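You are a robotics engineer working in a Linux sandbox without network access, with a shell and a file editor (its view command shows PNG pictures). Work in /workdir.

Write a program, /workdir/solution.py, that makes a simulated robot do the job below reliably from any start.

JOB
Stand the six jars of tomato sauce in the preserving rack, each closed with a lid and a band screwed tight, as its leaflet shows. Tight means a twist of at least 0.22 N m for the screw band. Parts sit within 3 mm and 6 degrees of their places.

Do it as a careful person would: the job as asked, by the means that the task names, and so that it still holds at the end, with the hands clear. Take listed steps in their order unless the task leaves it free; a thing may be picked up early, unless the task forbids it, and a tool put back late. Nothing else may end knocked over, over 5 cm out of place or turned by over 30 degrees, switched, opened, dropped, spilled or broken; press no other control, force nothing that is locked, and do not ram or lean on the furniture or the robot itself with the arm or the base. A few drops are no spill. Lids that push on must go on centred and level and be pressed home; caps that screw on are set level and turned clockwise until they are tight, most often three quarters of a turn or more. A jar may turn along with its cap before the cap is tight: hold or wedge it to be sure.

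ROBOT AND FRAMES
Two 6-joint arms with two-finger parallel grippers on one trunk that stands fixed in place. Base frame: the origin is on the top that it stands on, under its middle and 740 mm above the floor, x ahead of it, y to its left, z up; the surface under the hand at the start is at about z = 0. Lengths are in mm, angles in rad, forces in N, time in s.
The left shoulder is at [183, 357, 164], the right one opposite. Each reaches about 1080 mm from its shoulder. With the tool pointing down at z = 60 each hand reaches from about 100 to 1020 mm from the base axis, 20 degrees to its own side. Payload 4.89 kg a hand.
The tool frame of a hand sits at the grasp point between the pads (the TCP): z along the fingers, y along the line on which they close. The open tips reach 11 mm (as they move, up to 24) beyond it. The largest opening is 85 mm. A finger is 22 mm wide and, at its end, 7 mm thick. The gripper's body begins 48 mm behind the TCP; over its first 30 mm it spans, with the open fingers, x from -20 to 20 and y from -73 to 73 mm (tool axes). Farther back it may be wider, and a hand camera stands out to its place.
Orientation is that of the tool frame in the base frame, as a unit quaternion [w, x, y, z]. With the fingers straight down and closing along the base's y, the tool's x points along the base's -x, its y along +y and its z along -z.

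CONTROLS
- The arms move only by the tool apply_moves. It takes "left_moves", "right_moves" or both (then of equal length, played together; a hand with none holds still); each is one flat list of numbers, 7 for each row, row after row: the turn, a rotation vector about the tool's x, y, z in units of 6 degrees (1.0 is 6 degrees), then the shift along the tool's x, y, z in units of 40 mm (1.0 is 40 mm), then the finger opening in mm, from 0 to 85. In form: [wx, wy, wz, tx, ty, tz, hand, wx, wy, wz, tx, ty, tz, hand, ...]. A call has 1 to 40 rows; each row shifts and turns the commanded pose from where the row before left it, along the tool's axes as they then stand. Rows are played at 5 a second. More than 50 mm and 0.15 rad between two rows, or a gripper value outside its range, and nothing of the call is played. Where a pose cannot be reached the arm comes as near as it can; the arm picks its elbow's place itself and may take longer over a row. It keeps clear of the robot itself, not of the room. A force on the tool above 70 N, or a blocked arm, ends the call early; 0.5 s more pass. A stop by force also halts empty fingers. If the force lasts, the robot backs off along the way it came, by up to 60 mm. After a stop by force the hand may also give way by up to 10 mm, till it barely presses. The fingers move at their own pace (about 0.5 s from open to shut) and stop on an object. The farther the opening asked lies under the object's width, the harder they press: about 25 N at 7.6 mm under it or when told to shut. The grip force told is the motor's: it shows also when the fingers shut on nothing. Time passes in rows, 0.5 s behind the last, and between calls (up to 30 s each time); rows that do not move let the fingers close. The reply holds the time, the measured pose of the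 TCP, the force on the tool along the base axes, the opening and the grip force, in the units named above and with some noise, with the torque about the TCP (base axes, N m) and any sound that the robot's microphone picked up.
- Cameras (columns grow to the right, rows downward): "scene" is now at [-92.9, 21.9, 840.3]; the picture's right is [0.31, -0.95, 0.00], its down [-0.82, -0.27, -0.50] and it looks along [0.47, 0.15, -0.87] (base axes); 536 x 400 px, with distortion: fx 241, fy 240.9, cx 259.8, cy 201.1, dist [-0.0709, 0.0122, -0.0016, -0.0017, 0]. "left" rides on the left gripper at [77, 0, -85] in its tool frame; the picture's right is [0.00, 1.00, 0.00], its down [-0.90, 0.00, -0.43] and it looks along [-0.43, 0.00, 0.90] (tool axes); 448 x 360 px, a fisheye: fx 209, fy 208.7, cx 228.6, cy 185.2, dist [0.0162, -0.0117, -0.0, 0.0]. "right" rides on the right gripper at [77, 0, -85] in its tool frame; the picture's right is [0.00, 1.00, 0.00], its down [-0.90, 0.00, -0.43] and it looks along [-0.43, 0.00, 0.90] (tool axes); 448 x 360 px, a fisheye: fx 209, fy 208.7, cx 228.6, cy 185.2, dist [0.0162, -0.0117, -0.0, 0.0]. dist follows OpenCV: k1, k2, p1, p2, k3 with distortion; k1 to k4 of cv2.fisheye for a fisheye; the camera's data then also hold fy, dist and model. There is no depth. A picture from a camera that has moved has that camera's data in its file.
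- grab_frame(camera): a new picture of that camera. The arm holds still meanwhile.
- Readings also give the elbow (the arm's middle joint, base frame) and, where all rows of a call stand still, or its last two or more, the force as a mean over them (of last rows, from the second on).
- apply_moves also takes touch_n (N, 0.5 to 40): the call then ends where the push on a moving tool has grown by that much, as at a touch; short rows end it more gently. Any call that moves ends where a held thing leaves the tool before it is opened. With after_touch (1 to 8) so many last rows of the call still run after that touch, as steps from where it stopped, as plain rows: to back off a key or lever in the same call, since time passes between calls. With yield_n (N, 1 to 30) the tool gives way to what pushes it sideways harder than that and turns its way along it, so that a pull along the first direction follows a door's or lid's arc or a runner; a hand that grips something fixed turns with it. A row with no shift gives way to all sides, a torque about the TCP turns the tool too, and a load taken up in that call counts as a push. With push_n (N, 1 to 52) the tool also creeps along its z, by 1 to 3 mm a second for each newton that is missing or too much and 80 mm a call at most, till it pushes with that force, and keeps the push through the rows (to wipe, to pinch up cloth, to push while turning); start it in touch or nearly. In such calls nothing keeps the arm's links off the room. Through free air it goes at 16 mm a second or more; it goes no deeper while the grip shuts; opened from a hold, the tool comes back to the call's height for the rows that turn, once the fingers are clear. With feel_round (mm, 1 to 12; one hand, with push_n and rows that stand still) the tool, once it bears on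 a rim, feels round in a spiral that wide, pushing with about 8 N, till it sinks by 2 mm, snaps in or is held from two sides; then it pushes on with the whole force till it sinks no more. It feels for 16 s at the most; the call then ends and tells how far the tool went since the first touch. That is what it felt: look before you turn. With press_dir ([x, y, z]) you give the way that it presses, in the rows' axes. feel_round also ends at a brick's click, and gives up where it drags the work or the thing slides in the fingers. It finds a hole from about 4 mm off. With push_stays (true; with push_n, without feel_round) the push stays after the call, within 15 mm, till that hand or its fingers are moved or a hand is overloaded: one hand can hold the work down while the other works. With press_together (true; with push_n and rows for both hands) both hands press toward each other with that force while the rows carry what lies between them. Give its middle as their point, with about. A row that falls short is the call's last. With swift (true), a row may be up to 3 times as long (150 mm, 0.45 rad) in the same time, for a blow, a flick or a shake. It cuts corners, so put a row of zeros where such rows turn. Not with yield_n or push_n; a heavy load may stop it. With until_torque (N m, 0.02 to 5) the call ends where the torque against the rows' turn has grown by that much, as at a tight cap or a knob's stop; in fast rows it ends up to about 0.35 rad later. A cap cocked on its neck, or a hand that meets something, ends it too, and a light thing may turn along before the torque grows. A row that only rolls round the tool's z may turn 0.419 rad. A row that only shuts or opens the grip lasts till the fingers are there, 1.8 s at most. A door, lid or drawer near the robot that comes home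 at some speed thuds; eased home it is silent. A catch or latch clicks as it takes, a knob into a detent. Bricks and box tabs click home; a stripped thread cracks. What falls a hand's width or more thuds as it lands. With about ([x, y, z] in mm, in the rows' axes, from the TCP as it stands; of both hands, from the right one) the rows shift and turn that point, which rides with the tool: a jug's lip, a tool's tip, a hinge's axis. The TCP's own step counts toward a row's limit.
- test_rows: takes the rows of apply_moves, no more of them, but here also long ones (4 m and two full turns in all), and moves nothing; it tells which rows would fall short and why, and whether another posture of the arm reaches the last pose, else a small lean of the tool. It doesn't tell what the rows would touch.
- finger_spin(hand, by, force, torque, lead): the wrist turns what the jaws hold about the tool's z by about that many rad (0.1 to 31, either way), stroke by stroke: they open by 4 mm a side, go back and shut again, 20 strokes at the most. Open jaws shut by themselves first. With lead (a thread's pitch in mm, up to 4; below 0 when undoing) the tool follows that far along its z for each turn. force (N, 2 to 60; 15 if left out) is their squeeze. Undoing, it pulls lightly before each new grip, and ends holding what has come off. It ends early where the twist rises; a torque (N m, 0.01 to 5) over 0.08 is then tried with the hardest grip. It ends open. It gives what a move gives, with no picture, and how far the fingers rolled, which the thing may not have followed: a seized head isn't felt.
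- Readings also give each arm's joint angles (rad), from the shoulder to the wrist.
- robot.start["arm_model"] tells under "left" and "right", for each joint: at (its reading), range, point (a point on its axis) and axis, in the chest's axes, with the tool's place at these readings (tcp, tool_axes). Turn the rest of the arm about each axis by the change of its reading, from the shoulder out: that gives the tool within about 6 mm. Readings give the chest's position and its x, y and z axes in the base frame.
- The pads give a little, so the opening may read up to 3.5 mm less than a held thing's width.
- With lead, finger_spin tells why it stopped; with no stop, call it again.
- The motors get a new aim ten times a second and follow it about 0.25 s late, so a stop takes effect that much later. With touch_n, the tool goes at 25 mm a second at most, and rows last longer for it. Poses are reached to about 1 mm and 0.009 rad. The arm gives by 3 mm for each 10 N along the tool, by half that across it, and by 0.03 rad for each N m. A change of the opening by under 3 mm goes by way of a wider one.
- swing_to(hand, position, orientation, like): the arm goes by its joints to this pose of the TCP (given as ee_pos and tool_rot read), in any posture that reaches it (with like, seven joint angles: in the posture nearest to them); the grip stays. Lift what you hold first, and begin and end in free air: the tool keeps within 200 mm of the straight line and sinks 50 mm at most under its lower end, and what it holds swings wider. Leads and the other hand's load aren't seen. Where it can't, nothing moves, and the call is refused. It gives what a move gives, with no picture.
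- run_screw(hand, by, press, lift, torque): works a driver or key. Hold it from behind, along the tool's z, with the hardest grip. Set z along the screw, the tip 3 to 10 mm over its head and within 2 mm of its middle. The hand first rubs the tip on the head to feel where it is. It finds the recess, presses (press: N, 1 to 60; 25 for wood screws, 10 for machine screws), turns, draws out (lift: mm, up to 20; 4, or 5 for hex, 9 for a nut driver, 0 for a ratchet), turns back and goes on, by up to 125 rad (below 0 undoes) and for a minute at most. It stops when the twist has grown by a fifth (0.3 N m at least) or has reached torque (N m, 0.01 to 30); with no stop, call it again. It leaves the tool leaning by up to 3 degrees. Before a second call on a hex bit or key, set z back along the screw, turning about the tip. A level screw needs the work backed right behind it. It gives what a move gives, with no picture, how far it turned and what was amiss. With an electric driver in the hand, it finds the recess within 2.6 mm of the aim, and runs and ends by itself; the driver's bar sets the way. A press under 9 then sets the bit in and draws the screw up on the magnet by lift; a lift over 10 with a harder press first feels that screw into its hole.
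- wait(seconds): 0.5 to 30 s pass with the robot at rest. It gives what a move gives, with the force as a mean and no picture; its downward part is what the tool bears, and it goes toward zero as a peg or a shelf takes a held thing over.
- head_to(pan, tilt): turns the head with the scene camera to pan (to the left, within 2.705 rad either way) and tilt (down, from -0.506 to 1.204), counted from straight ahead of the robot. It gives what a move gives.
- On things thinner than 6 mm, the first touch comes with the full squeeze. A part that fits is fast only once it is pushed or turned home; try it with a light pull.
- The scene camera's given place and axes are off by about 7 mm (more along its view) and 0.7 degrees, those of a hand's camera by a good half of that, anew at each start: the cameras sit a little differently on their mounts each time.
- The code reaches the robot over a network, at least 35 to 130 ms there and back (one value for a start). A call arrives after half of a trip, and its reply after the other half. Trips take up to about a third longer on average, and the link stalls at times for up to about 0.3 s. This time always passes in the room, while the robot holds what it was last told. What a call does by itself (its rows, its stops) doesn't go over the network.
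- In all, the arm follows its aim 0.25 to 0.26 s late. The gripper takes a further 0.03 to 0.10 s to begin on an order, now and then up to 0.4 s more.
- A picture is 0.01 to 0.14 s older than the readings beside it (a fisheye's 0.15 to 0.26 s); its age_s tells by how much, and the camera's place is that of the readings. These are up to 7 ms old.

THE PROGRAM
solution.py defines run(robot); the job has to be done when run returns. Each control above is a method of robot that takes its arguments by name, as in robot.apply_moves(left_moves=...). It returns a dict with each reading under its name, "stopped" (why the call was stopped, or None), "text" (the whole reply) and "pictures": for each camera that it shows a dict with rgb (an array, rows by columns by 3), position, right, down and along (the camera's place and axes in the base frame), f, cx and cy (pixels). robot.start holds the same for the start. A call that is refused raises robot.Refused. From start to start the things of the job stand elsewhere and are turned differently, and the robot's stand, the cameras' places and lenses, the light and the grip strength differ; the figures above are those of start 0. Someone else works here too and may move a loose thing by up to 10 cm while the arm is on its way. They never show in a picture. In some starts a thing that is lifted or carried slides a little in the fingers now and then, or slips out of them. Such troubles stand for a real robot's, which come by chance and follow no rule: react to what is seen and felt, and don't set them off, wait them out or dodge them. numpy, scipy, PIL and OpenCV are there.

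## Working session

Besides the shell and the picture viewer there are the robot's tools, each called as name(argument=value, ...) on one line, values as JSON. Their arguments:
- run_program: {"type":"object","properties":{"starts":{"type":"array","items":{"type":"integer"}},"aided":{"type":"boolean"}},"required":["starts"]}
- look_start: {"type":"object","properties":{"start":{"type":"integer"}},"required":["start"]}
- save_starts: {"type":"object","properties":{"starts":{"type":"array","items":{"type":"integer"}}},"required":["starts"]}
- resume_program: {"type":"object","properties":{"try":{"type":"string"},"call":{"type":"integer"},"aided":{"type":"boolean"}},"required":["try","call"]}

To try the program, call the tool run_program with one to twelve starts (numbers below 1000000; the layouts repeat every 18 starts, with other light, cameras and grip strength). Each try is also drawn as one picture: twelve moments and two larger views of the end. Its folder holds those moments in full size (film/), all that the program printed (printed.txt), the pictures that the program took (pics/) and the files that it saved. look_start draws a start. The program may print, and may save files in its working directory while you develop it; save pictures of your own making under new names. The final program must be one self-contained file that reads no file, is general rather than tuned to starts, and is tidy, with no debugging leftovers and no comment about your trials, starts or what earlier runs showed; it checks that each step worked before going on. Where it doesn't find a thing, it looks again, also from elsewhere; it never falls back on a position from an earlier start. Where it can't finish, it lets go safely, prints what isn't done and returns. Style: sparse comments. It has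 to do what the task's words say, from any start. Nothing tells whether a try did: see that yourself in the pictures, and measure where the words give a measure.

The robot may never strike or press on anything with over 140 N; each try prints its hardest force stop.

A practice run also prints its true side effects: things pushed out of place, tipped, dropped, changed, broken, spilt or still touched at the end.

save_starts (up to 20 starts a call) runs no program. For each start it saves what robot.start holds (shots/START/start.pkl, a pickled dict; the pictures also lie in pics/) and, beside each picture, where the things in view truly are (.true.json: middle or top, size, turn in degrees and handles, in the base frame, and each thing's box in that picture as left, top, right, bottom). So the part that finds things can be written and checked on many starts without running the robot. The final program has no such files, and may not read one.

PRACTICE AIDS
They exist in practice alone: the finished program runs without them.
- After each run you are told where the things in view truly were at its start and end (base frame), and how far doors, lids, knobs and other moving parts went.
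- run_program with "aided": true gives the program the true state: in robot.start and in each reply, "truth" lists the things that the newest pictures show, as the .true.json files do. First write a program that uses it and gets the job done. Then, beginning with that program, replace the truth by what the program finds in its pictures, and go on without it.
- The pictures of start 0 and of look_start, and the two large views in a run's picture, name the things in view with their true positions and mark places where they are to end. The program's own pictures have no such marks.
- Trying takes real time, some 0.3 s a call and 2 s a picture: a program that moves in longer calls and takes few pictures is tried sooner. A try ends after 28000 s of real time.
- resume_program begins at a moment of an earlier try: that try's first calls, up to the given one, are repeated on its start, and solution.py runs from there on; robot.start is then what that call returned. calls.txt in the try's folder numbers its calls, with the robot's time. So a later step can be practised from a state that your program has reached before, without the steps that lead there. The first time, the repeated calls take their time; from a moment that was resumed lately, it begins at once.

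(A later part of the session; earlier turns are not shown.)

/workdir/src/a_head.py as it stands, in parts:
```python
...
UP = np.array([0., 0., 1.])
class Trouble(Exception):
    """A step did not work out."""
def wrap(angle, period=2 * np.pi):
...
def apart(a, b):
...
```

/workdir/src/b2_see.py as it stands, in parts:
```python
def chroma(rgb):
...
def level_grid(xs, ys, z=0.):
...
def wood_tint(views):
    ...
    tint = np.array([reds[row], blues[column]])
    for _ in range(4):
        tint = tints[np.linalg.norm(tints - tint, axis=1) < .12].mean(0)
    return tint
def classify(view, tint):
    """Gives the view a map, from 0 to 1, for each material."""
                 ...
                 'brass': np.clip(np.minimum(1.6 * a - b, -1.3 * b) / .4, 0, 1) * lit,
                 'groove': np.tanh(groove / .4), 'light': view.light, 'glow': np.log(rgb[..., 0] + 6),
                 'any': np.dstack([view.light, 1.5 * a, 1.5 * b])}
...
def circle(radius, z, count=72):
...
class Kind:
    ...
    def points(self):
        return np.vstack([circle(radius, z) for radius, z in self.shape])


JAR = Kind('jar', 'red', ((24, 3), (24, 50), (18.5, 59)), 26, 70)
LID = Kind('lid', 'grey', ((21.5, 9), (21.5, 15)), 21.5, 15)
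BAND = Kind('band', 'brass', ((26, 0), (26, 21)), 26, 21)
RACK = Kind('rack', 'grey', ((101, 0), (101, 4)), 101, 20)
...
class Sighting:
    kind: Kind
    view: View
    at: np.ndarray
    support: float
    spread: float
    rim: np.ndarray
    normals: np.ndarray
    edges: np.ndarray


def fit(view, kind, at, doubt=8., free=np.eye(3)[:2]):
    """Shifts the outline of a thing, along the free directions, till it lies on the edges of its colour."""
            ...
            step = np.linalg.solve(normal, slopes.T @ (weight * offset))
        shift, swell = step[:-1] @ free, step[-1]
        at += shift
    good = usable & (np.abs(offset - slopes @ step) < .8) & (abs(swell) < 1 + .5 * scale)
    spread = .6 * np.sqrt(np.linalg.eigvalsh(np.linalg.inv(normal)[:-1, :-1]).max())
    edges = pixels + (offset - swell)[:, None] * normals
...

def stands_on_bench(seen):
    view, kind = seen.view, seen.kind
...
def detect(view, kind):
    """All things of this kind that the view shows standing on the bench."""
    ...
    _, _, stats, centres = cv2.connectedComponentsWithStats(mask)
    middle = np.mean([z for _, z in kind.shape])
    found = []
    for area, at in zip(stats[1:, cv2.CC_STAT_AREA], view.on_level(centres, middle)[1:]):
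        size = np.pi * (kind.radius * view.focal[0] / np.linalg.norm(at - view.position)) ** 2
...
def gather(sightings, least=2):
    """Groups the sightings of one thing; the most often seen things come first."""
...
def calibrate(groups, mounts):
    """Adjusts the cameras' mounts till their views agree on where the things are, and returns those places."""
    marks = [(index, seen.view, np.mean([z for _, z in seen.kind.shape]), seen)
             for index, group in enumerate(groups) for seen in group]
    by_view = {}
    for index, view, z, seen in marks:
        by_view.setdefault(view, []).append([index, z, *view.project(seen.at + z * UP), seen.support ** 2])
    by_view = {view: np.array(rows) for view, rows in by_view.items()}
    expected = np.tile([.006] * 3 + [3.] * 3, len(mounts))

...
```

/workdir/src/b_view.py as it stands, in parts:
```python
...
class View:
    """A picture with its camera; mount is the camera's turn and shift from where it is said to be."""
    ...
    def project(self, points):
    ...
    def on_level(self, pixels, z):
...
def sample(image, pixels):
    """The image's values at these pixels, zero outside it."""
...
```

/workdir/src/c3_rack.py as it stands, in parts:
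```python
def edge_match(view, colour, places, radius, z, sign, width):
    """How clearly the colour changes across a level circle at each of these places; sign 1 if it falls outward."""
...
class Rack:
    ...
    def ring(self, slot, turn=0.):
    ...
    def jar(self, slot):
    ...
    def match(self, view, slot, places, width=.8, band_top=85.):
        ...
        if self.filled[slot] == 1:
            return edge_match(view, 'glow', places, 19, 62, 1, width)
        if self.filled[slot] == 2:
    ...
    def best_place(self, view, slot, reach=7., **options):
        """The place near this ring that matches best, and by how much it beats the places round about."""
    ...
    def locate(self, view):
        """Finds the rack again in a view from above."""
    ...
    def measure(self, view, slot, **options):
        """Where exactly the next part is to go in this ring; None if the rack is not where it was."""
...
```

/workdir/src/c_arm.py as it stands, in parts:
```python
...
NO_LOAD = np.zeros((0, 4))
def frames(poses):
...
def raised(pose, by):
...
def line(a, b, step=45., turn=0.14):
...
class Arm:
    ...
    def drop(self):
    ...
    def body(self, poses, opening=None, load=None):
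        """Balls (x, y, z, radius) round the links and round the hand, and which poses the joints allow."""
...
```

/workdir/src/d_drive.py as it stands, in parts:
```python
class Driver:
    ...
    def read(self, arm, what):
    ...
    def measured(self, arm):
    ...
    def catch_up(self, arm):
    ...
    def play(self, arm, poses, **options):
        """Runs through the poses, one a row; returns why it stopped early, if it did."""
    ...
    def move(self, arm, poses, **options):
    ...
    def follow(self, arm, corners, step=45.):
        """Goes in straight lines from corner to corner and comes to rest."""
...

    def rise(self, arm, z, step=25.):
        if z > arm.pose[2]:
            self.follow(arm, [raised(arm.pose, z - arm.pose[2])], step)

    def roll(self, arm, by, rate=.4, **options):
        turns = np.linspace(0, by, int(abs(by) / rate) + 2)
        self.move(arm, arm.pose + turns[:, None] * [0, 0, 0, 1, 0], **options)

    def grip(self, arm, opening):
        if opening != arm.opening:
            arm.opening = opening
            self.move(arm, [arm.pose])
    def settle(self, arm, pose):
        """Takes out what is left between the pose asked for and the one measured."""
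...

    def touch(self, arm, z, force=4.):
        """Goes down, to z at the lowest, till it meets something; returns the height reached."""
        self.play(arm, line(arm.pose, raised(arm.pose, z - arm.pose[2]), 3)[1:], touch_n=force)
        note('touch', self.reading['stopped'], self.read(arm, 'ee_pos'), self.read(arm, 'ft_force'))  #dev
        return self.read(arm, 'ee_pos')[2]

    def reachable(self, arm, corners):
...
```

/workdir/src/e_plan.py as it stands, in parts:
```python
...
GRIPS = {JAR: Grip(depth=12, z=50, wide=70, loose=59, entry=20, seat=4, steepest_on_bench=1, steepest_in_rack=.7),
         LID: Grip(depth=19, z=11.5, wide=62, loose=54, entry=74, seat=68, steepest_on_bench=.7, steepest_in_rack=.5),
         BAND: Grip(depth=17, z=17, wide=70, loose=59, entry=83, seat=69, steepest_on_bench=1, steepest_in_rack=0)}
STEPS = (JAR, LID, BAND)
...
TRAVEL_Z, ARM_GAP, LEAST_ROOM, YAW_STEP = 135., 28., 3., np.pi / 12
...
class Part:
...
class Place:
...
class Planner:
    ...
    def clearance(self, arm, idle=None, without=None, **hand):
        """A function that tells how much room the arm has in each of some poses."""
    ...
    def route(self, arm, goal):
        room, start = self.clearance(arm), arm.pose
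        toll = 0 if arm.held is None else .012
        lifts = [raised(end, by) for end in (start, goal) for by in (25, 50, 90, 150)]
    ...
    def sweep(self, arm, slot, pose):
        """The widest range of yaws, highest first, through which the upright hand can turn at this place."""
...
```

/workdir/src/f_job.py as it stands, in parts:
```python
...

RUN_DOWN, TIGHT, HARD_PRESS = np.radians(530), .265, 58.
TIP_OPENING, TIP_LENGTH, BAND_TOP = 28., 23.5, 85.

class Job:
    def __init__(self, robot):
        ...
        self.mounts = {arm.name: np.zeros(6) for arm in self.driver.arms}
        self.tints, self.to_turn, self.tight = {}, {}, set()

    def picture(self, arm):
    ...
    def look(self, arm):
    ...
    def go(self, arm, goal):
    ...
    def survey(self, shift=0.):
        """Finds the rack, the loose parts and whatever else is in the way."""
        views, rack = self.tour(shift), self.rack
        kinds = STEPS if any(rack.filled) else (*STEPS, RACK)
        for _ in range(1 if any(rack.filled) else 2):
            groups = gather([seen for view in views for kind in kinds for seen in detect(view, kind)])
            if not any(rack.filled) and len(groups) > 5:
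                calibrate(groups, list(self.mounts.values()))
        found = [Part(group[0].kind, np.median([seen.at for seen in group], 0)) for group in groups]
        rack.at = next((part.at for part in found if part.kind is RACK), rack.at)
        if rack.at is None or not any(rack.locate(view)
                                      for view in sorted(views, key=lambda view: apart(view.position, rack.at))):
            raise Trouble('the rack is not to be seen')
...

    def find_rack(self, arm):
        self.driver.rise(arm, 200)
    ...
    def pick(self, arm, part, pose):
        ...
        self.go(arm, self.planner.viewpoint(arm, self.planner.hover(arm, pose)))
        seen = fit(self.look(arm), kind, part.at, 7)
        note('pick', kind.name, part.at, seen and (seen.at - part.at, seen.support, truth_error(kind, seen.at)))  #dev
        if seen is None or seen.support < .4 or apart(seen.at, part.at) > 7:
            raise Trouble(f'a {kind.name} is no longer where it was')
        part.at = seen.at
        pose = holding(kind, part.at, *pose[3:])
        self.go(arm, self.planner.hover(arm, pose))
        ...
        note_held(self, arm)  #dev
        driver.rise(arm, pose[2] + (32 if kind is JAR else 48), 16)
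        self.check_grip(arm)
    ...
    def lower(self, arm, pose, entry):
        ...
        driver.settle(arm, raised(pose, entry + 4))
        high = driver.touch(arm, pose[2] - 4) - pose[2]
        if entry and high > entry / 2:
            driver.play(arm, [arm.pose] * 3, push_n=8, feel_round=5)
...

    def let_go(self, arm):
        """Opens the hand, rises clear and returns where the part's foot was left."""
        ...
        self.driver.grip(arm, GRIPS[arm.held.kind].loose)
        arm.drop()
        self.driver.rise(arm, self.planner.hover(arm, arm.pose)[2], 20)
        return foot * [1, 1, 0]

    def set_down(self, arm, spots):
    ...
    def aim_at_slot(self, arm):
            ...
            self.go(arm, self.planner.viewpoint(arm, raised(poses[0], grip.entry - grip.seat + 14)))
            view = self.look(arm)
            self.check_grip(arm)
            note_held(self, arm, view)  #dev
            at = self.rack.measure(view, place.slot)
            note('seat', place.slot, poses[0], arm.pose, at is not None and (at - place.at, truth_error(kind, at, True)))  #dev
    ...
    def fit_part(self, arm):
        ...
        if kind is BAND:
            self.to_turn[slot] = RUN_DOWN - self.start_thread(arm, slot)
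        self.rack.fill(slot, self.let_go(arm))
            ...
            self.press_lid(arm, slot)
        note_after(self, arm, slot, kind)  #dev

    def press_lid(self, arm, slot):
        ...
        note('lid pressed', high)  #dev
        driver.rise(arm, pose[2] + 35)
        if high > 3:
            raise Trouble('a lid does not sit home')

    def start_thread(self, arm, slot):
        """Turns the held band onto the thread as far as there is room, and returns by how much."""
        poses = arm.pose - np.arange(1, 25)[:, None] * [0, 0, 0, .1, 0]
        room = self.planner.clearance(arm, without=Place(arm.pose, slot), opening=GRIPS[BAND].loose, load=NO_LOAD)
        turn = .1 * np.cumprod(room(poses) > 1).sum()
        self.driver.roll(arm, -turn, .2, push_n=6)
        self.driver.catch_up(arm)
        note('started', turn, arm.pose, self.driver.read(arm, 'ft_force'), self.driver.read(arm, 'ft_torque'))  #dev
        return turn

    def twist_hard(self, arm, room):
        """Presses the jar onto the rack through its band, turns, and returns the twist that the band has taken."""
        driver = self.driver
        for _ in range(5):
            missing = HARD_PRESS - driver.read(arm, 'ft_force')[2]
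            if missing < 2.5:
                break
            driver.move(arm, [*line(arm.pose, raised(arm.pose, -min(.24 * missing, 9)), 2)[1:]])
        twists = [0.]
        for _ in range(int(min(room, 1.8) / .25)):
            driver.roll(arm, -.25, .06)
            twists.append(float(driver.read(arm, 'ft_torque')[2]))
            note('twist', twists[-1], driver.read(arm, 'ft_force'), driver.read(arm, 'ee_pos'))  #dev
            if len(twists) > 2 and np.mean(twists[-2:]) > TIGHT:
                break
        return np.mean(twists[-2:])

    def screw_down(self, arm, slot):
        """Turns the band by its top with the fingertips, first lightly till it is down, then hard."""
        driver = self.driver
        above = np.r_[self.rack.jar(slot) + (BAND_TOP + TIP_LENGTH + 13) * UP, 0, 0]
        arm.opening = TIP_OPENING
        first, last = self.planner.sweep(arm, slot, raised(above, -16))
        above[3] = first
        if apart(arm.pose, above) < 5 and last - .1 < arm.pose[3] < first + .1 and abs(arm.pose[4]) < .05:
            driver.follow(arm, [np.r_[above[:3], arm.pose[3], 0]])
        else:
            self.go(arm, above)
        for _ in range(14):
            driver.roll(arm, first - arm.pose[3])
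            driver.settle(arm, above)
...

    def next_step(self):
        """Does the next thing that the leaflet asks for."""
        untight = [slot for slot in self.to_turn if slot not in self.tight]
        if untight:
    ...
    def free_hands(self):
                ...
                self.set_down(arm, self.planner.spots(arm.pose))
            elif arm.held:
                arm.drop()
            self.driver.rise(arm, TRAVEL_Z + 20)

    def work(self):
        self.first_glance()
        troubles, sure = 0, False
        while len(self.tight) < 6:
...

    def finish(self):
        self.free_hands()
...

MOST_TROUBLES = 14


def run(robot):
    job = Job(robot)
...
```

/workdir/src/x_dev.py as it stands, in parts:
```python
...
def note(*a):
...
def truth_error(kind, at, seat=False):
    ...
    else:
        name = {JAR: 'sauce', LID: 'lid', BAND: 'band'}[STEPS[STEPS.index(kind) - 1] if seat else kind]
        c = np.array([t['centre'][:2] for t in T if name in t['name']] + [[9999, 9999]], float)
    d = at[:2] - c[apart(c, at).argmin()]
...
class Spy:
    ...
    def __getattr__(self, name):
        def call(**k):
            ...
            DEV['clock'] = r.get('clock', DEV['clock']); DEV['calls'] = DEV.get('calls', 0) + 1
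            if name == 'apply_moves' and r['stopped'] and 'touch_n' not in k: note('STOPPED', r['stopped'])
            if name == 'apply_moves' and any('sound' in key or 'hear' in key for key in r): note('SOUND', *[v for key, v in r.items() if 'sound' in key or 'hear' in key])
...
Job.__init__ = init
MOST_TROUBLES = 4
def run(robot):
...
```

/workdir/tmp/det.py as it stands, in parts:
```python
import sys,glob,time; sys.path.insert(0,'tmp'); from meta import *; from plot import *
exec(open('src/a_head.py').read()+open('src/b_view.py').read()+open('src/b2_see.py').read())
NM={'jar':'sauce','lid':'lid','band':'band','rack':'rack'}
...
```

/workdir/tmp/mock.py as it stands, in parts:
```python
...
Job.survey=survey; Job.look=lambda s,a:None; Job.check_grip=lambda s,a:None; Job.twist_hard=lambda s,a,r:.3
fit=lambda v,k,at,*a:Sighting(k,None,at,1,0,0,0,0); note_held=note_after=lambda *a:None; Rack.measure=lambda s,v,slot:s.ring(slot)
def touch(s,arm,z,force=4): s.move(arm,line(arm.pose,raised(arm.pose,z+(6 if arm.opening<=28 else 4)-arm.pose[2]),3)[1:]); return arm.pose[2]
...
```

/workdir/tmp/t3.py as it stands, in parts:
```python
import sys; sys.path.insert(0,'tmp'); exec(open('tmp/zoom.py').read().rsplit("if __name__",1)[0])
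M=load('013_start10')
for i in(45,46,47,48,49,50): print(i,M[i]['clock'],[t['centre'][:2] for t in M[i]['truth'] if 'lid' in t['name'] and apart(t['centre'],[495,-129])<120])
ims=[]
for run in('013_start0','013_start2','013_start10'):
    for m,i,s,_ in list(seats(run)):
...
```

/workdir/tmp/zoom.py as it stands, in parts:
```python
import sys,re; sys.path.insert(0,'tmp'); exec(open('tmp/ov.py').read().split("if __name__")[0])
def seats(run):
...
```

View /workdir/tmp/m1.png

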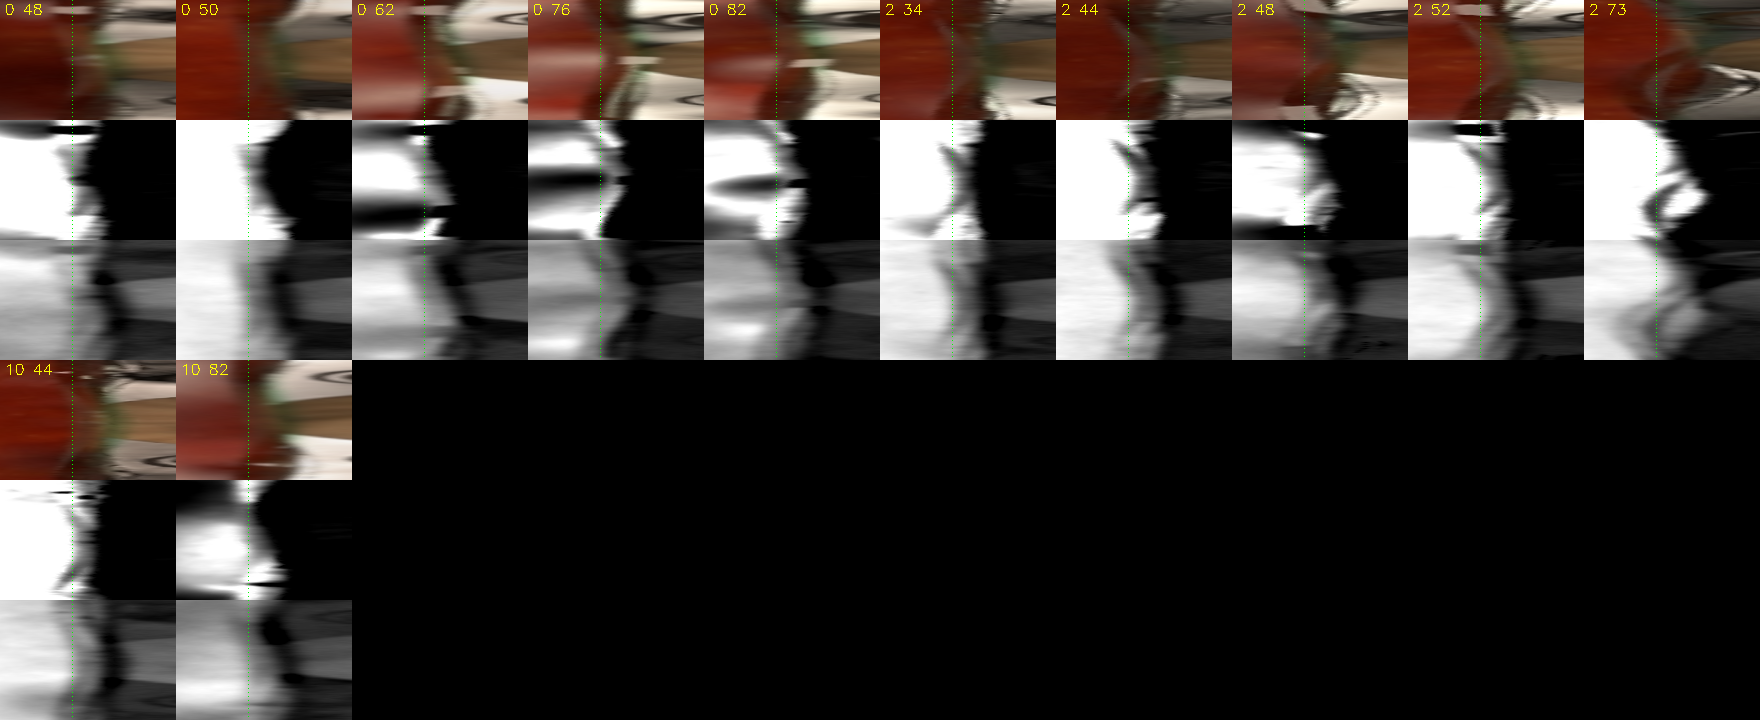

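```bash
cd /workdir; cat > tmp/t4.py <<'E'
import sys; sys.path.insert(0,'tmp'); exec(open('tmp/zoom.py').read().rsplit("if __name__",1)[0])
D=[]
for run in('013_start0','013_start2','013_start10'):
    for m,i,s,_ in list(seats(run)):
        c=true_seat(m,s)
        if c is None or m['rack'][2][s]!=1: continue
        v=view_of(m); rgb=cv2.GaussianBlur(v.rgb.astype(np.float32),(0,0),.6); a,b=chroma(rgb)
        v.maps['a']=-a.astype(np.float32); v.maps['ac']=np.clip(m['tint'][0]-a,-.3,.35).astype(np.float32); ex=rgb[...,0]-rgb[...,1]
        v.maps['ex']=(ex/np.percentile(sample(ex,v.project(c+circle(12,62))),70)).astype(np.float32)
        v.maps['a2']=np.clip(m['tint'][0]-a,-.1,.6).astype(np.float32)
        D.append((v,c,run,m['cam']))
st=np.arange(-5,5.1,.5); G=level_grid(st,st).reshape(-1,3); out=[]; SC={}
for ch in('a','ac','a2','ex'):
    for r,z in[(r,z) for z in(44,54,62,74) for r in np.arange(18,27.1,1)]:
        S=np.array([edge_match(v,ch,c+G,r,z,1,1.) for v,c,*_ in D]); SC[ch,r,z]=S
def ev(S):
    d=G[S.argmax(1)][:,:2]; ax=np.array([v.axes[:2,0] for v,*_ in D]); e=np.column_stack([d[:,0]*ax[:,1]-d[:,1]*ax[:,0],(d*ax).sum(1)])
    return round(float(np.sqrt(((e-[0,.7])**2).sum(1).mean())),2),e.mean(0).round(2),e.std(0).round(2),np.hypot(*e.T).max().round(1),np.percentile(S.max(1)-np.median(S,1),[0,50]).round(2)
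R=sorted([(ev(S),k) for k,S in SC.items()],key=lambda x:x[0][0])
for e,k in R[:10]: print(k[0],float(k[1]),k[2],*e)
top=[k for _,k in R[:45]]
R2=sorted([(ev((SC[a]+SC[b])/2),a,b) for a in top for b in top if a<b],key=lambda x:x[0][0])
for e,a,b in R2[:6]: print(a[0],float(a[1]),a[2],b[0],float(b[1]),b[2],*e)
E
python3 tmp/t4.py
```

```text
ex 24.0 54 1.01 [0.66 0.76] [0.57 0.5 ] 2.2 [0.24 0.38]
a 24.0 54 1.08 [0.65 0.73] [0.68 0.53] 2.2 [0.33 0.44]
ac 24.0 54 1.08 [0.67 0.73] [0.64 0.55] 2.2 [0.29 0.6 ]
ac 23.0 62 1.1 [-0.25  0.74] [0.88 0.6 ] 3.2 [0.36 0.56]
a 23.0 62 1.19 [-0.25  0.72] [1.   0.59] 3.6 [0.27 0.44]
ac 23.0 54 1.2 [0.6  0.59] [0.86 0.59] 2.9 [0.23 0.57]
ex 23.0 62 1.2 [-0.4  0.7] [0.97 0.57] 3.6 [0.17 0.36]
a2 23.0 54 1.26 [0.59 0.65] [0.99 0.52] 2.9 [0.27 0.52]
ex 22.0 62 1.32 [-0.06  0.77] [1.21 0.51] 3.6 [0.28 0.37]
a 22.0 62 1.41 [-0.24  0.67] [1.24 0.61] 4.0 [0.42 0.46]
ex 22.0 62 ex 25.0 54 0.85 [-0.07  0.76] [0.69 0.49] 2.5 [0.15 0.23]
ex 18.0 62 ex 23.0 62 0.85 [0.09 0.72] [0.65 0.53] 2.5 [0.09 0.25]
a2 24.0 44 ex 20.0 74 0.86 [0.23 0.77] [0.66 0.5 ] 2.5 [0.16 0.35]
ex 20.0 74 ex 24.0 54 0.89 [0.13 0.77] [0.71 0.51] 2.8 [0.21 0.34]
ac 23.0 62 ex 26.0 44 0.9 [0.02 0.75] [0.7  0.56] 2.1 [0.14 0.33]
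a 24.0 54 ex 20.0 74 0.91 [0.12 0.73] [0.74 0.52] 2.9 [0.24 0.38]
```

```bash
cd /workdir; python3 - <<'E'
s=open('src/b2_see.py').read()
s=s.replace("'glow': np.log(rgb[..., 0] + 6)","'sauce': np.clip(-a, -.3, .35)")
open('src/b2_see.py','w').write(s)
s=open('src/c3_rack.py').read()
s=s.replace("edge_match(view, 'glow', places, 19, 62, 1, width)","edge_match(view, 'sauce', places, 23.8, 55, 1, width)")
open('src/c3_rack.py','w').write(s)
E
cat > tmp/t5.py <<'E'
import sys,time; sys.path.insert(0,'tmp'); exec(open('tmp/zoom.py').read().rsplit("if __name__",1)[0])
K={k.name:k for k in STEPS}
for run in sys.argv[1:]:
    M=load(run); mounts={c:np.zeros(6) for c in('left','right')}; n=next(i for i,m in enumerate(M) if 'survey' in m.get('notes',[]))+1
    tints={m['cam']:m['tint'] for m in M if m['tint'] is not None}
    def vw(m):
        v=View(m['shot'],mounts[m['cam']]); classify(v,tints[m['cam']]); return v
    V=[vw(m) for m in M[:n] if m['cam'] in tints]
    for _ in range(2):
        G=gather([s for v in V for k in(*STEPS,RACK) for s in detect(v,k)]); P=calibrate(G,list(mounts.values()))
    SE=[(vw(m),m,s) for m,i,s,_ in seats(run) if true_seat(m,s) is not None]; HE=[(vw(m),m) for m in M if 'held' in m and 'took' not in m.get('notes',[]) and m['held'][0]!='jar']
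    def report(tag):
        out=[]
        for c in mounts:
            e=[]
            for v,m,s in SE:
                if m['cam']!=c: continue
                t=true_seat(m,s); r=true_rack(m); r.play[s]=t-r.ring(s); d=(r.best_place(v,s,3.5)[0]-t)[:2]; ax=v.axes[:2,0]; e.append((d@[ax[1],-ax[0]],d@ax))
            h=[]
            for v,m in HE:
                if m['cam']!=c: continue
                ax=v.axes[:,0]; ways=np.array([[ax[1],-ax[0],0],ax]); s=fit(v,K[m['held'][0]],m['held'][1],3,ways)
                if s: h.append(ways@(s.at-m['held'][1]))
            if e: out+=[c,np.median(e,0).round(2),'held',np.median(h,0).round(2) if h else None,mounts[c][3:].round(1)]
        print(run[9:],tag,*out)
    report('survey'); cnt={c:0 for c in mounts}
    for m in M:
        if 'pick' in m.get('notes',[]) and cnt[m['cam']]<3:
            v=vw(m); cnt[m['cam']]+=1; added=0
            for g,p in zip(G,P):
                if g[0].kind is RACK or apart([q for _,q in m['parts']],p).min()>4: continue
                s=fit(v,g[0].kind,[*p,0],3)
                if s and s.support>.6 and apart(s.at,p)<4: g.append(s); added+=1
            t=time.time(); P=calibrate(G,list(mounts.values())); report('%s%d +%d %.1fs'%(m['cam'][0],cnt[m['cam']],added,time.time()-t))
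E
python3 tmp/t5.py 013_start0 013_start2 013_start10
```

```text
0 survey left [0.04 0.9 ] held [0.29 1.09] [ 1.6  1.  -4.6] right [0.52 0.36] held [-0.59  0.18] [-2.5  0.1  5.8]
0 l1 +6 0.1s left [-0.2  0.5] held [-0.24  0.61] [ 1.   0.4 -4.6] right [0.47 0.17] held [-0.69  0.08] [-2.7  0.   5.8]
0 l2 +6 0.2s left [-0.59  0.  ] held [-0.62  0.12] [ 0.3  0.  -4.7] right [0.4  0.17] held [-0.76 -0.03] [-2.8 -0.1  5.9]
0 l3 +5 0.2s left [-0.69 -0.23] held [-0.73 -0.3 ] [-0.2 -0.2 -4.8] right [ 0.51 -0.03] held [-0.85 -0.16] [-3.  -0.2  5.9]
0 r1 +2 0.3s left [-0.85 -0.57] held [-0.91 -0.75] [-0.8 -0.4 -4.8] right [ 0.09 -0.01] held [-1.09 -0.2 ] [-3.  -0.5  5.6]
0 r2 +1 0.2s left [-0.92 -0.96] held [-1.01 -1.13] [-1.4 -0.6 -5. ] right [-0.19 -0.  ] held [-1.15  0.02] [-2.7 -0.7  5.1]
0 r3 +2 0.2s left [-0.93 -1.43] held [-1.13 -1.62] [-2.  -0.7 -5.1] right [-0.33  0.21] held [-1.3   0.21] [-2.4 -0.8  4.7]
2 survey right [1.18 0.57] held [-0.4   0.76] [ 1.8 -0.4 -5.2]
2 r1 +5 0.1s right [0.48 0.5 ] held [-1.04  0.6 ] [ 1.7 -1.2 -5.8]
2 r2 +6 0.1s right [-0.78  0.34] held [-2.02  0.34] [ 1.4 -2.3 -6.6]
2 r3 +5 0.2s right [-1.62  0.07] held [-2.75  0.1 ] [ 1.1 -3.2 -7.2]
10 survey left [0.57 0.01] held [0.04 0.5 ] [-2.1 -0.6  0.6] right [0.23 1.02] held [-0.3   0.57] [2.5 1.3 1.4]
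10 r1 +4 0.2s left [0.57 0.01] held [-0.12  0.5 ] [-2.1 -0.8  0.5] right [-0.27  0.76] held [-1.08  0.27] [2.1 0.5 1.2]
10 r2 +3 0.3s left [0.33 0.01] held [-0.25  0.51] [-2.1 -1.   0.4] right [-0.79  0.34] held [-1.65 -0.2 ] [ 1.5 -0.2  1. ]
10 r3 +4 0.2s left [0.22 0.11] held [-0.44  0.61] [-2.  -1.2  0.5] right [-1.02  0.08] held [-1.91 -0.45] [ 1.1 -0.5  0.9]
10 l1 +2 0.2s left [-0.15  0.04] held [-0.94  0.51] [-2.1 -1.7  0.4] right [-1.24 -0.27] held [-2.23 -0.74] [ 0.8 -0.9  0.8]
10 l2 +3 0.2s left [-0.19 -0.28] held [-0.9   0.29] [-2.4 -1.7  0.3] right [-1.5  -0.53] held [-2.47 -1.04] [ 0.4 -1.2  0.7]
10 l3 +5 0.2s left [-0.42 -0.84] held [-1.   -0.29] [-3.3 -1.9 -0.1] right [-1.69 -0.86] held [-2.65 -1.35] [-0.  -1.5  0.5]
```

```bash
cd /workdir; python3 - <<'E'
s=open('src/b2_see.py').read()
s=s.replace("""    spread: float
    rim: np.ndarray
    normals: np.ndarray
    edges: np.ndarray
""","""    pixel: np.ndarray
""")
a=s.index("    spread = .6"); b=s.index("def stands_on_bench")
s=s[:a]+"    return Sighting(kind, view, at, good.mean(), view.project(at + kind.middle()))\n\n\n"+s[b:]
s=s.replace("        shift, swell = step[:-1] @ free, step[-1]\n        at += shift\n","        at, swell = at + step[:-1] @ free, step[-1]\n")
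s=s.replace("""for radius, z in self.shape])

""","""for radius, z in self.shape])

    def middle(self):
        return np.mean([z for _, z in self.shape]) * UP

""",1)
s=s.replace("""    middle = np.mean([z for _, z in kind.shape])
""","").replace("view.on_level(centres, middle)","view.on_level(centres, kind.middle()[2])")
a=s.index("    marks = [(index"); b=s.index("    by_view = {view: np")
s=s[:a]+"""    by_view = {}
    for index, group in enumerate(groups):
        for seen in group:
            by_view.setdefault(seen.view, []).append([index, seen.kind.middle()[2], *seen.pixel, seen.support ** 2])
"""+s[b:]
open('src/b2_see.py','w').write(s)
E
sed -i 's/Sighting(k,None,at,1,0,0,0,0)/Sighting(k,None,at,1,0)/' tmp/mock.py; python3 tmp/t5.py 013_start0 013_start2 013_start10 | grep -v " [lr]2 "
```

```text
0 survey left [0.04 0.9 ] held [0.29 1.09] [ 1.6  1.  -4.6] right [0.52 0.36] held [-0.59  0.18] [-2.5  0.1  5.8]
0 l1 +6 0.1s left [-0.21  0.44] held [-0.19  0.61] [ 1.   0.5 -4.7] right [0.47 0.36] held [-0.68  0.08] [-2.7 -0.   5.8]
0 l3 +5 0.2s left [-0.3   0.26] held [-0.14  0.44] [ 0.7  0.5 -4.8] right [0.47 0.17] held [-0.69  0.05] [-2.7 -0.   5.7]
0 r1 +2 0.2s left [-0.19  0.23] held [-0.13  0.43] [ 0.7  0.5 -4.8] right [0.22 0.18] held [-0.85  0.11] [-2.6 -0.3  5.4]
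0 r3 +2 0.3s left [-0.2   0.23] held [-0.12  0.39] [ 0.7  0.5 -4.8] right [-0.06  0.29] held [-1.05  0.23] [-2.4 -0.5  5.2]
2 survey right [1.18 0.57] held [-0.4   0.76] [ 1.8 -0.4 -5.2]
2 r1 +5 0.1s right [0.34 0.51] held [-1.07  0.65] [ 1.7 -1.2 -5.8]
2 r3 +5 0.1s right [-0.43  0.4 ] held [-1.61  0.5 ] [ 1.5 -1.9 -6.6]
10 survey left [0.57 0.01] held [0.04 0.5 ] [-2.1 -0.6  0.6] right [0.23 1.02] held [-0.3   0.57] [2.5 1.3 1.4]
10 r1 +4 0.1s left [0.57 0.01] held [0.03 0.49] [-2.1 -0.7  0.5] right [-0.27  0.76] held [-1.05  0.27] [2.1 0.5 1.2]
10 r3 +4 0.2s left [0.61 0.01] held [0.08 0.54] [-2.1 -0.6  0.5] right [-0.35  0.53] held [-1.17  0.05] [1.8 0.4 1.2]
10 l1 +2 0.2s left [ 0.15 -0.24] held [-0.43  0.28] [-2.4 -1.2  0.4] right [-0.44  0.47] held [-1.27  0.01] [1.8 0.3 1.2]
10 l3 +5 0.2s left [-0.14 -0.76] held [-0.68 -0.3 ] [-3.2 -1.6 -0.1] right [-0.51  0.47] held [-1.17 -0.01] [1.8 0.3 1. ]
```

```bash
cd /workdir; python3 - <<'E'
def sub(s,a,b,n=1):
    assert a in s,a
    return s.replace(a,b,n)
s=open('src/d_drive.py').read()
a=s.index("    def rise("); b=s.index("    def roll(")
s=s[:a]+'''    def rise(self, arm, z, step=25.):
        """Goes straight up toward z as far as the arm reaches."""
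        if z > arm.pose[2] + 1:
            poses = line(arm.pose, raised(arm.pose, z - arm.pose[2]), 5)
            goal = poses[np.cumprod(arm.body(poses[1:])[2]).sum()]
            # Fingertips that come off something they have pressed on count as losing hold of it.
            if arm.held is None and arm.opening < 30:
                self.play(arm, line(arm.pose, goal, step)[1:])
            self.follow(arm, [goal], step)

'''+s[b:]
a=s.index("        for _ in range(4):\n            position, axes = self.measured"); b=s.index("    def touch(")
s=s[:a]+'''        errors = []  #dev
        for _ in range(3):
            position, axes = self.measured(arm)
            errors.append(position - pose[:3])  #dev
            if apart(position, pose) < .45 and abs(position[2] - pose[2]) < .8 and np.abs(axes - frames(pose)).max() < .008:
                break
            self.catch_up(arm)
            self.move(arm, [pose, pose])
        note('settle', *errors, self.measured(arm)[0] - pose[:3])  #dev

'''+s[b:]
s=sub(s,'''returns the height reached."""
        self.play(arm, line(arm.pose, raised(arm.pose, z - arm.pose[2]), 3)[1:], touch_n=force)
''','''returns the height of that, or -inf."""
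        met = self.play(arm, line(arm.pose, raised(arm.pose, z - arm.pose[2]), 3)[1:], touch_n=force)
''')
s=sub(s,"""        return self.read(arm, 'ee_pos')[2]
""",'''        return self.read(arm, 'ee_pos')[2] if met or self.read(arm, 'ft_force')[2] > force / 2 else -np.inf

    def feel_in(self, arm):
        """Feels round with what the hand bears on till that sinks into its opening."""
        down = [float(value) for value in -frames(arm.pose)[2]]
        self.play(arm, [arm.pose] * 3, push_n=8, feel_round=5, press_dir=down)
        note('felt', self.reading['stopped'], [v for k, v in self.reading.items() if 'first touch' in k])  #dev
        self.catch_up(arm)
''')
open('src/d_drive.py','w').write(s)

s=open('src/e_plan.py').read()
s=sub(s,"""        toll = 0 if""","""        if room(goal[None])[0] < 0:
            note('no room', arm.name, goal, room(goal[None]))  #dev
            return None
        toll = 0 if""")
s=sub(s,"""    kind: Kind
    at: np.ndarray
""","""    kind: Kind
    at: np.ndarray
    sightings: list = None
""")
open('src/e_plan.py','w').write(s)

s=open('src/f_job.py').read()
s=sub(s,"RUN_DOWN, TIGHT, HARD_PRESS = np.radians(530), .265, 58.\nTIP_OPENING, TIP_LENGTH, BAND_TOP = 28., 23.5, 85.",
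"THREAD_LEAD, BAND_TOP, TIGHT, HARD_PRESS = 4., 85., .255, 52.\nTIP_OPENING, TIP_LENGTH, SIDE_GIVE = 28., 23.5, .15\nCLOSE_LOOKS, MOST_TRIES = 3, 5")
s=sub(s,"        self.tints, self.to_turn, self.tight = {}, {}, set()\n","""        self.close_looks = dict.fromkeys(self.mounts, 0)
        self.tints, self.landmarks, self.band_tops, self.tight = {}, [], {}, set()
""")
a=s.index("        kinds = STEPS if any"); b=s.index("        rack.at = next(")
s=s[:a]+"""        kinds = STEPS if any(rack.filled) else (*STEPS, RACK)
        groups = gather([seen for view in views for kind in kinds for seen in detect(view, kind)])
        if not self.landmarks and len(groups) > 5:
            calibrate(groups, list(self.mounts.values()))
            groups = gather([seen for view in views for kind in kinds for seen in detect(view, kind)])
            calibrate(groups, list(self.mounts.values()))
        self.landmarks += groups
        found = [Part(group[0].kind, np.median([seen.again() for seen in group], 0), group) for group in groups]
"""+s[b:]
s=sub(s,"""    def find_rack(self""",'''    def refine_mounts(self, arm, view):
        """Adds what a hand sees from close by to the calibration of its camera."""
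        if self.close_looks[arm.name] < CLOSE_LOOKS:
            self.close_looks[arm.name] += 1
            for part in self.planner.parts:
                seen = fit(view, part.kind, part.at, 3)
                if part.sightings and seen and seen.support > .6 and apart(seen.at, part.at) < 4:
                    part.sightings.append(seen)
            calibrate(self.landmarks, list(self.mounts.values()))

    def find_rack(self''')
s=sub(s,"""        seen = fit(self.look(arm), kind, part.at, 7)
""","""        view = self.look(arm)
        self.refine_mounts(arm, view)
        seen = fit(view, kind, part.at, 7)
""")
s=sub(s,"        part.at = seen.at\n","        part.at, part.sightings = seen.at, None\n")
s=sub(s,"(32 if kind is JAR else 48)","(32 if kind is JAR else 38)")
a=s.index("        high = driver.touch(arm, pose[2] - 4) - pose[2]\n        if entry"); b=s.index("    def let_go")
s=s[:a]+"""        high = driver.touch(arm, pose[2] - 5, 5) - pose[2]
        if entry and high > entry / 2:
            driver.feel_in(arm)
            high = driver.touch(arm, pose[2] - 5, 5) - pose[2]
        note('lowered', high, driver.read(arm, 'ee_pos') - pose[:3])  #dev
        self.check_grip(arm)
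        if entry and not -2.5 < high < entry / 2:
            raise Trouble(f'the {arm.held.kind.name} does not go into its place')

"""+s[b:]
s=sub(s,"self.to_turn[slot] = RUN_DOWN - self.start_thread(arm, slot)","self.start_thread(arm, slot)")
s=sub(s,"""        note_after(self, arm, slot, kind)  #dev
""","")
s=sub(s,"        if high > 3:\n","        if not -3 < high < 3:\n")
a=s.index("    def start_thread"); b=s.index("    def next_step")
s=s[:a]+'''    def start_thread(self, arm, slot):
        """Turns the held band onto the thread as far as there is room."""
        driver = self.driver
        poses = arm.pose - np.arange(1, 25)[:, None] * [0, 0, 0, .1, 0]
        room = self.planner.clearance(arm, without=Place(arm.pose, slot), opening=GRIPS[BAND].loose, load=NO_LOAD)
        driver.roll(arm, -.1 * np.cumprod(room(poses) > 1).sum(), .2, push_n=6)
        driver.catch_up(arm)
        self.band_tops[slot] = arm.pose[2] - arm.foot[2] + BAND.height
        note('started', arm.pose, self.band_tops[slot], driver.read(arm, 'ft_force'), driver.read(arm, 'ft_torque'))  #dev

    def twist_hard(self, arm, room):
        """Presses the jar onto the rack through its band, turns, and returns the twist that the band has taken."""
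        driver, level = self.driver, arm.pose[2]
        twists = []
        for push, turn in [(18, 0), (35, 0), (HARD_PRESS, 0)] + [(HARD_PRESS, .2)] * int(min(room, 2.4) / .2):
            relieved = arm.pose + np.r_[SIDE_GIVE * driver.read(arm, 'ft_force')[:2], 0, 0, 0]
            turned = relieved - [0, 0, 0, turn, 0]
            driver.move(arm, [*np.linspace(relieved, turned, 4), turned], push_n=push)
            note('twist', push, turn, driver.read(arm, 'ft_torque'), driver.read(arm, 'ft_force'), driver.read(arm, 'ee_pos'), driver.read(arm, 'opening'))  #dev
            if driver.read(arm, 'ee_pos')[2] < level - 7:
                break
            if turn:
                twists.append(driver.read(arm, 'ft_torque')[2])
            if len(twists) > 2 and np.mean(twists[-3:]) > TIGHT:
                return True
        return False

    def screw_down(self, arm, slot):
        """Turns the band by its top with the fingertips, first lightly till it is down, then hard."""
        driver = self.driver
        above = np.r_[self.rack.jar(slot) + (BAND_TOP + TIP_LENGTH + 16) * UP, 0, 0]
        arm.opening = TIP_OPENING
        first, last = self.planner.sweep(arm, slot, raised(above, -19))
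        above[3] = first
        if apart(arm.pose, above) > 5 or not last - .1 < arm.pose[3] < first + .1 or abs(arm.pose[4]) > .05:
            self.go(arm, above)
        for _ in range(10):
            driver.follow(arm, [np.r_[above[:3], arm.pose[3], 0]])
            driver.roll(arm, first - arm.pose[3])
            at = self.rack.measure(self.look(arm), slot, band_top=self.band_tops[slot])
            note('band seen', slot, at is not None and (at[:2] - above[:2], truth_error(BAND, at, True)))  #dev
            if at is None:
                raise Trouble('a band is not where it was put')
            above[:2] = at[:2]
            near = raised(above, self.band_tops[slot] - BAND_TOP - 11)
            driver.follow(arm, [near])
            driver.settle(arm, near)
            top = driver.touch(arm, above[2] - 22) - TIP_LENGTH
            note('band top', top, first - last, driver.read(arm, 'ee_pos')[:2] - at[:2])  #dev
            if not BAND_TOP - 3 < top < BAND_TOP + 8:
                raise Trouble('a band is not on its thread')
            if top > BAND_TOP + 1:
                turn = 2 * np.pi * (top - BAND_TOP) / THREAD_LEAD + .4
                driver.roll(arm, -min(turn, first - last), .3, push_n=8)
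                note('ran', turn, driver.read(arm, 'ee_pos'), driver.read(arm, 'ft_force'), driver.read(arm, 'ft_torque'))  #dev
                top = driver.read(arm, 'ee_pos')[2] - TIP_LENGTH
            elif self.twist_hard(arm, first - last):
                self.tight.add(slot)
            self.band_tops[slot] = top
            driver.move(arm, [raised(arm.pose, 0)])
            self.lift_off(arm, above[2])
            if slot in self.tight:
                return
        raise Trouble('a band does not get tight')

    def lift_off(self, arm, z):
        self.driver.play(arm, line(arm.pose, raised(arm.pose, 21), 5)[1:])
        self.driver.catch_up(arm)
        self.driver.rise(arm, z)

'''+s[b:]
s=sub(s,"            driver.move(arm, [raised(arm.pose, 0)])\n","")
s=sub(s,"for slot in self.to_turn if","for slot in self.band_tops if")
a=s.index("        troubles, sure = 0"); b=s.index("    def finish")
s=s[:a]+'''        tries, sure = 0, False
        while len(self.tight) < 6:
            progress = sum(self.rack.filled) + len(self.tight)
            try:
                if not sure:
                    self.free_hands()
                    self.survey(25. * (tries > 1))
                sure = True
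                self.next_step()
            except (Trouble, self.robot.Refused) as trouble:
                print(f'{trouble}; looking again')
                note('TROUBLE', trouble)  #dev
                sure = False
            tries = 0 if sum(self.rack.filled) + len(self.tight) > progress else tries + 1
            if tries > MOST_TRIES:
                raise Trouble('no further step succeeds')

'''+s[b:]
s=sub(s,"MOST_TROUBLES = 14\n\n\n","")
open('src/f_job.py','w').write(s)

s=open('src/d_drive.py').read()
s=sub(s,'''            # Fingertips that come off something they have pressed on count as losing hold of it.
            if arm.held is None and arm.opening < 30:
                self.play(arm, line(arm.pose, goal, step)[1:])
''','')
open('src/d_drive.py','w').write(s)
s=open('src/f_job.py').read()
s=sub(s,"""    def lift_off(self, arm, z):
""","""    def lift_off(self, arm, z):
        \"\"\"Rises from a press; the robot may take that for losing hold of something and stop on the way.\"\"\"
""")
s=sub(s,"        driver.rise(arm, pose[2] + 35)\n","        self.lift_off(arm, pose[2] + 35)\n")
s=sub(s,"""            elif arm.held:
                arm.drop()
            self.driver.rise(arm, TRAVEL_Z + 20)
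""","""            arm.drop()
            if arm.pose[2] < TRAVEL_Z:
                self.lift_off(arm, TRAVEL_Z + 20)
""")
open('src/f_job.py','w').write(s)

s=open('src/b2_see.py').read()
s=sub(s,"""    pixel: np.ndarray
""","""    pixel: np.ndarray

    def again(self):
        \"\"\"The place by the camera's latest calibration.\"\"\"
        return self.view.on_level(self.pixel, self.kind.middle()[2])[0] - self.kind.middle()
""")
open('src/b2_see.py','w').write(s)

s=open('src/x_dev.py').read()
s=s.replace("MOST_TROUBLES = 4","MOST_TRIES = 3").replace("""        name = {JAR: 'sauce', LID: 'lid', BAND: 'band'}[STEPS[STEPS.index(kind) - 1] if seat else kind]
""","""        name = {JAR: 'sauce', LID: 'lid', BAND: 'band'}[STEPS[STEPS.index(kind) - 1] if seat else kind]
""")
s=s.replace("if name == 'apply_moves' and r['stopped'] and 'touch_n' not in k:","if name == 'apply_moves' and r['stopped'] and 'as much as was asked' not in r['stopped']:")
open('src/x_dev.py','w').write(s)
E
./build.sh; cat > tmp/t6.py <<'E'
import sys,time; sys.path.insert(0,'tmp'); exec(open('tmp/zoom.py').read().rsplit("if __name__",1)[0])
rng=np.random.default_rng(0); R=[]
for run in sys.argv[1:]:
    for i,m in enumerate(load(run)):
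        if m['tint'] is None or m['rack'][0] is None: continue
        t=true_rack(m); v=view_of(m)
        if t is None or not 330<v.position[2]<500 or apart(v.position,t.at)>220: continue
        # stages from the truth
        for s in range(6): t.filled[s]=min(3,max([0]+[dict(sauce=1,jar=2,screw=3)[q['name'].split()[0]] for q in m['truth'] if 'rack' not in q['name'] and apart(q['centre'],t.ring(s))<8 and q['centre'][2]<90]+[m['rack'][2][s] if abs(wrap(t.turn-m['rack'][1]))<.2 else 0]))
        r=rack_of(m); r.filled=t.filled; r.at=t.at+np.r_[rng.uniform(-70,70,2),0]; r.turn=t.turn+rng.uniform(-.3,.3); LOGS.clear(); t0=time.time(); ok=r.locate(v)
        R.append((run[9:],i,''.join(map(str,r.filled)),int(apart(v.position,t.at)),bool(ok),round(float(apart(r.at,t.at)),1),round(np.degrees(r.turn-t.turn),1),round(time.time()-t0,1),LOGS and np.round([LOGS[0][2],LOGS[0][3],np.median(LOGS[0][4])],2)))
print(len(R),'median',np.median([r[5] for r in R]),np.median(np.abs([r[6] for r in R])),R[0][7])
for r in R:
    if not r[4] or r[5]>2.5 or abs(r[6])>1.6: print(*r)
E
python3 tmp/t6.py 013_start0 013_start2 013_start10
```

```text
55 median 1.4 0.4 0.1
0 69 221111 139 True 2.7 0.5 0.1 [0.7  3.37 0.22]
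0 92 221211 117 True 2.8 0.3 0.1 [0.66 3.   0.23]
0 103 221211 124 True 3.1 0.4 0.1 [0.67 2.86 0.24]
0 111 221211 6 True 2.7 0.7 0.1 [0.52 2.72 0.41]
```

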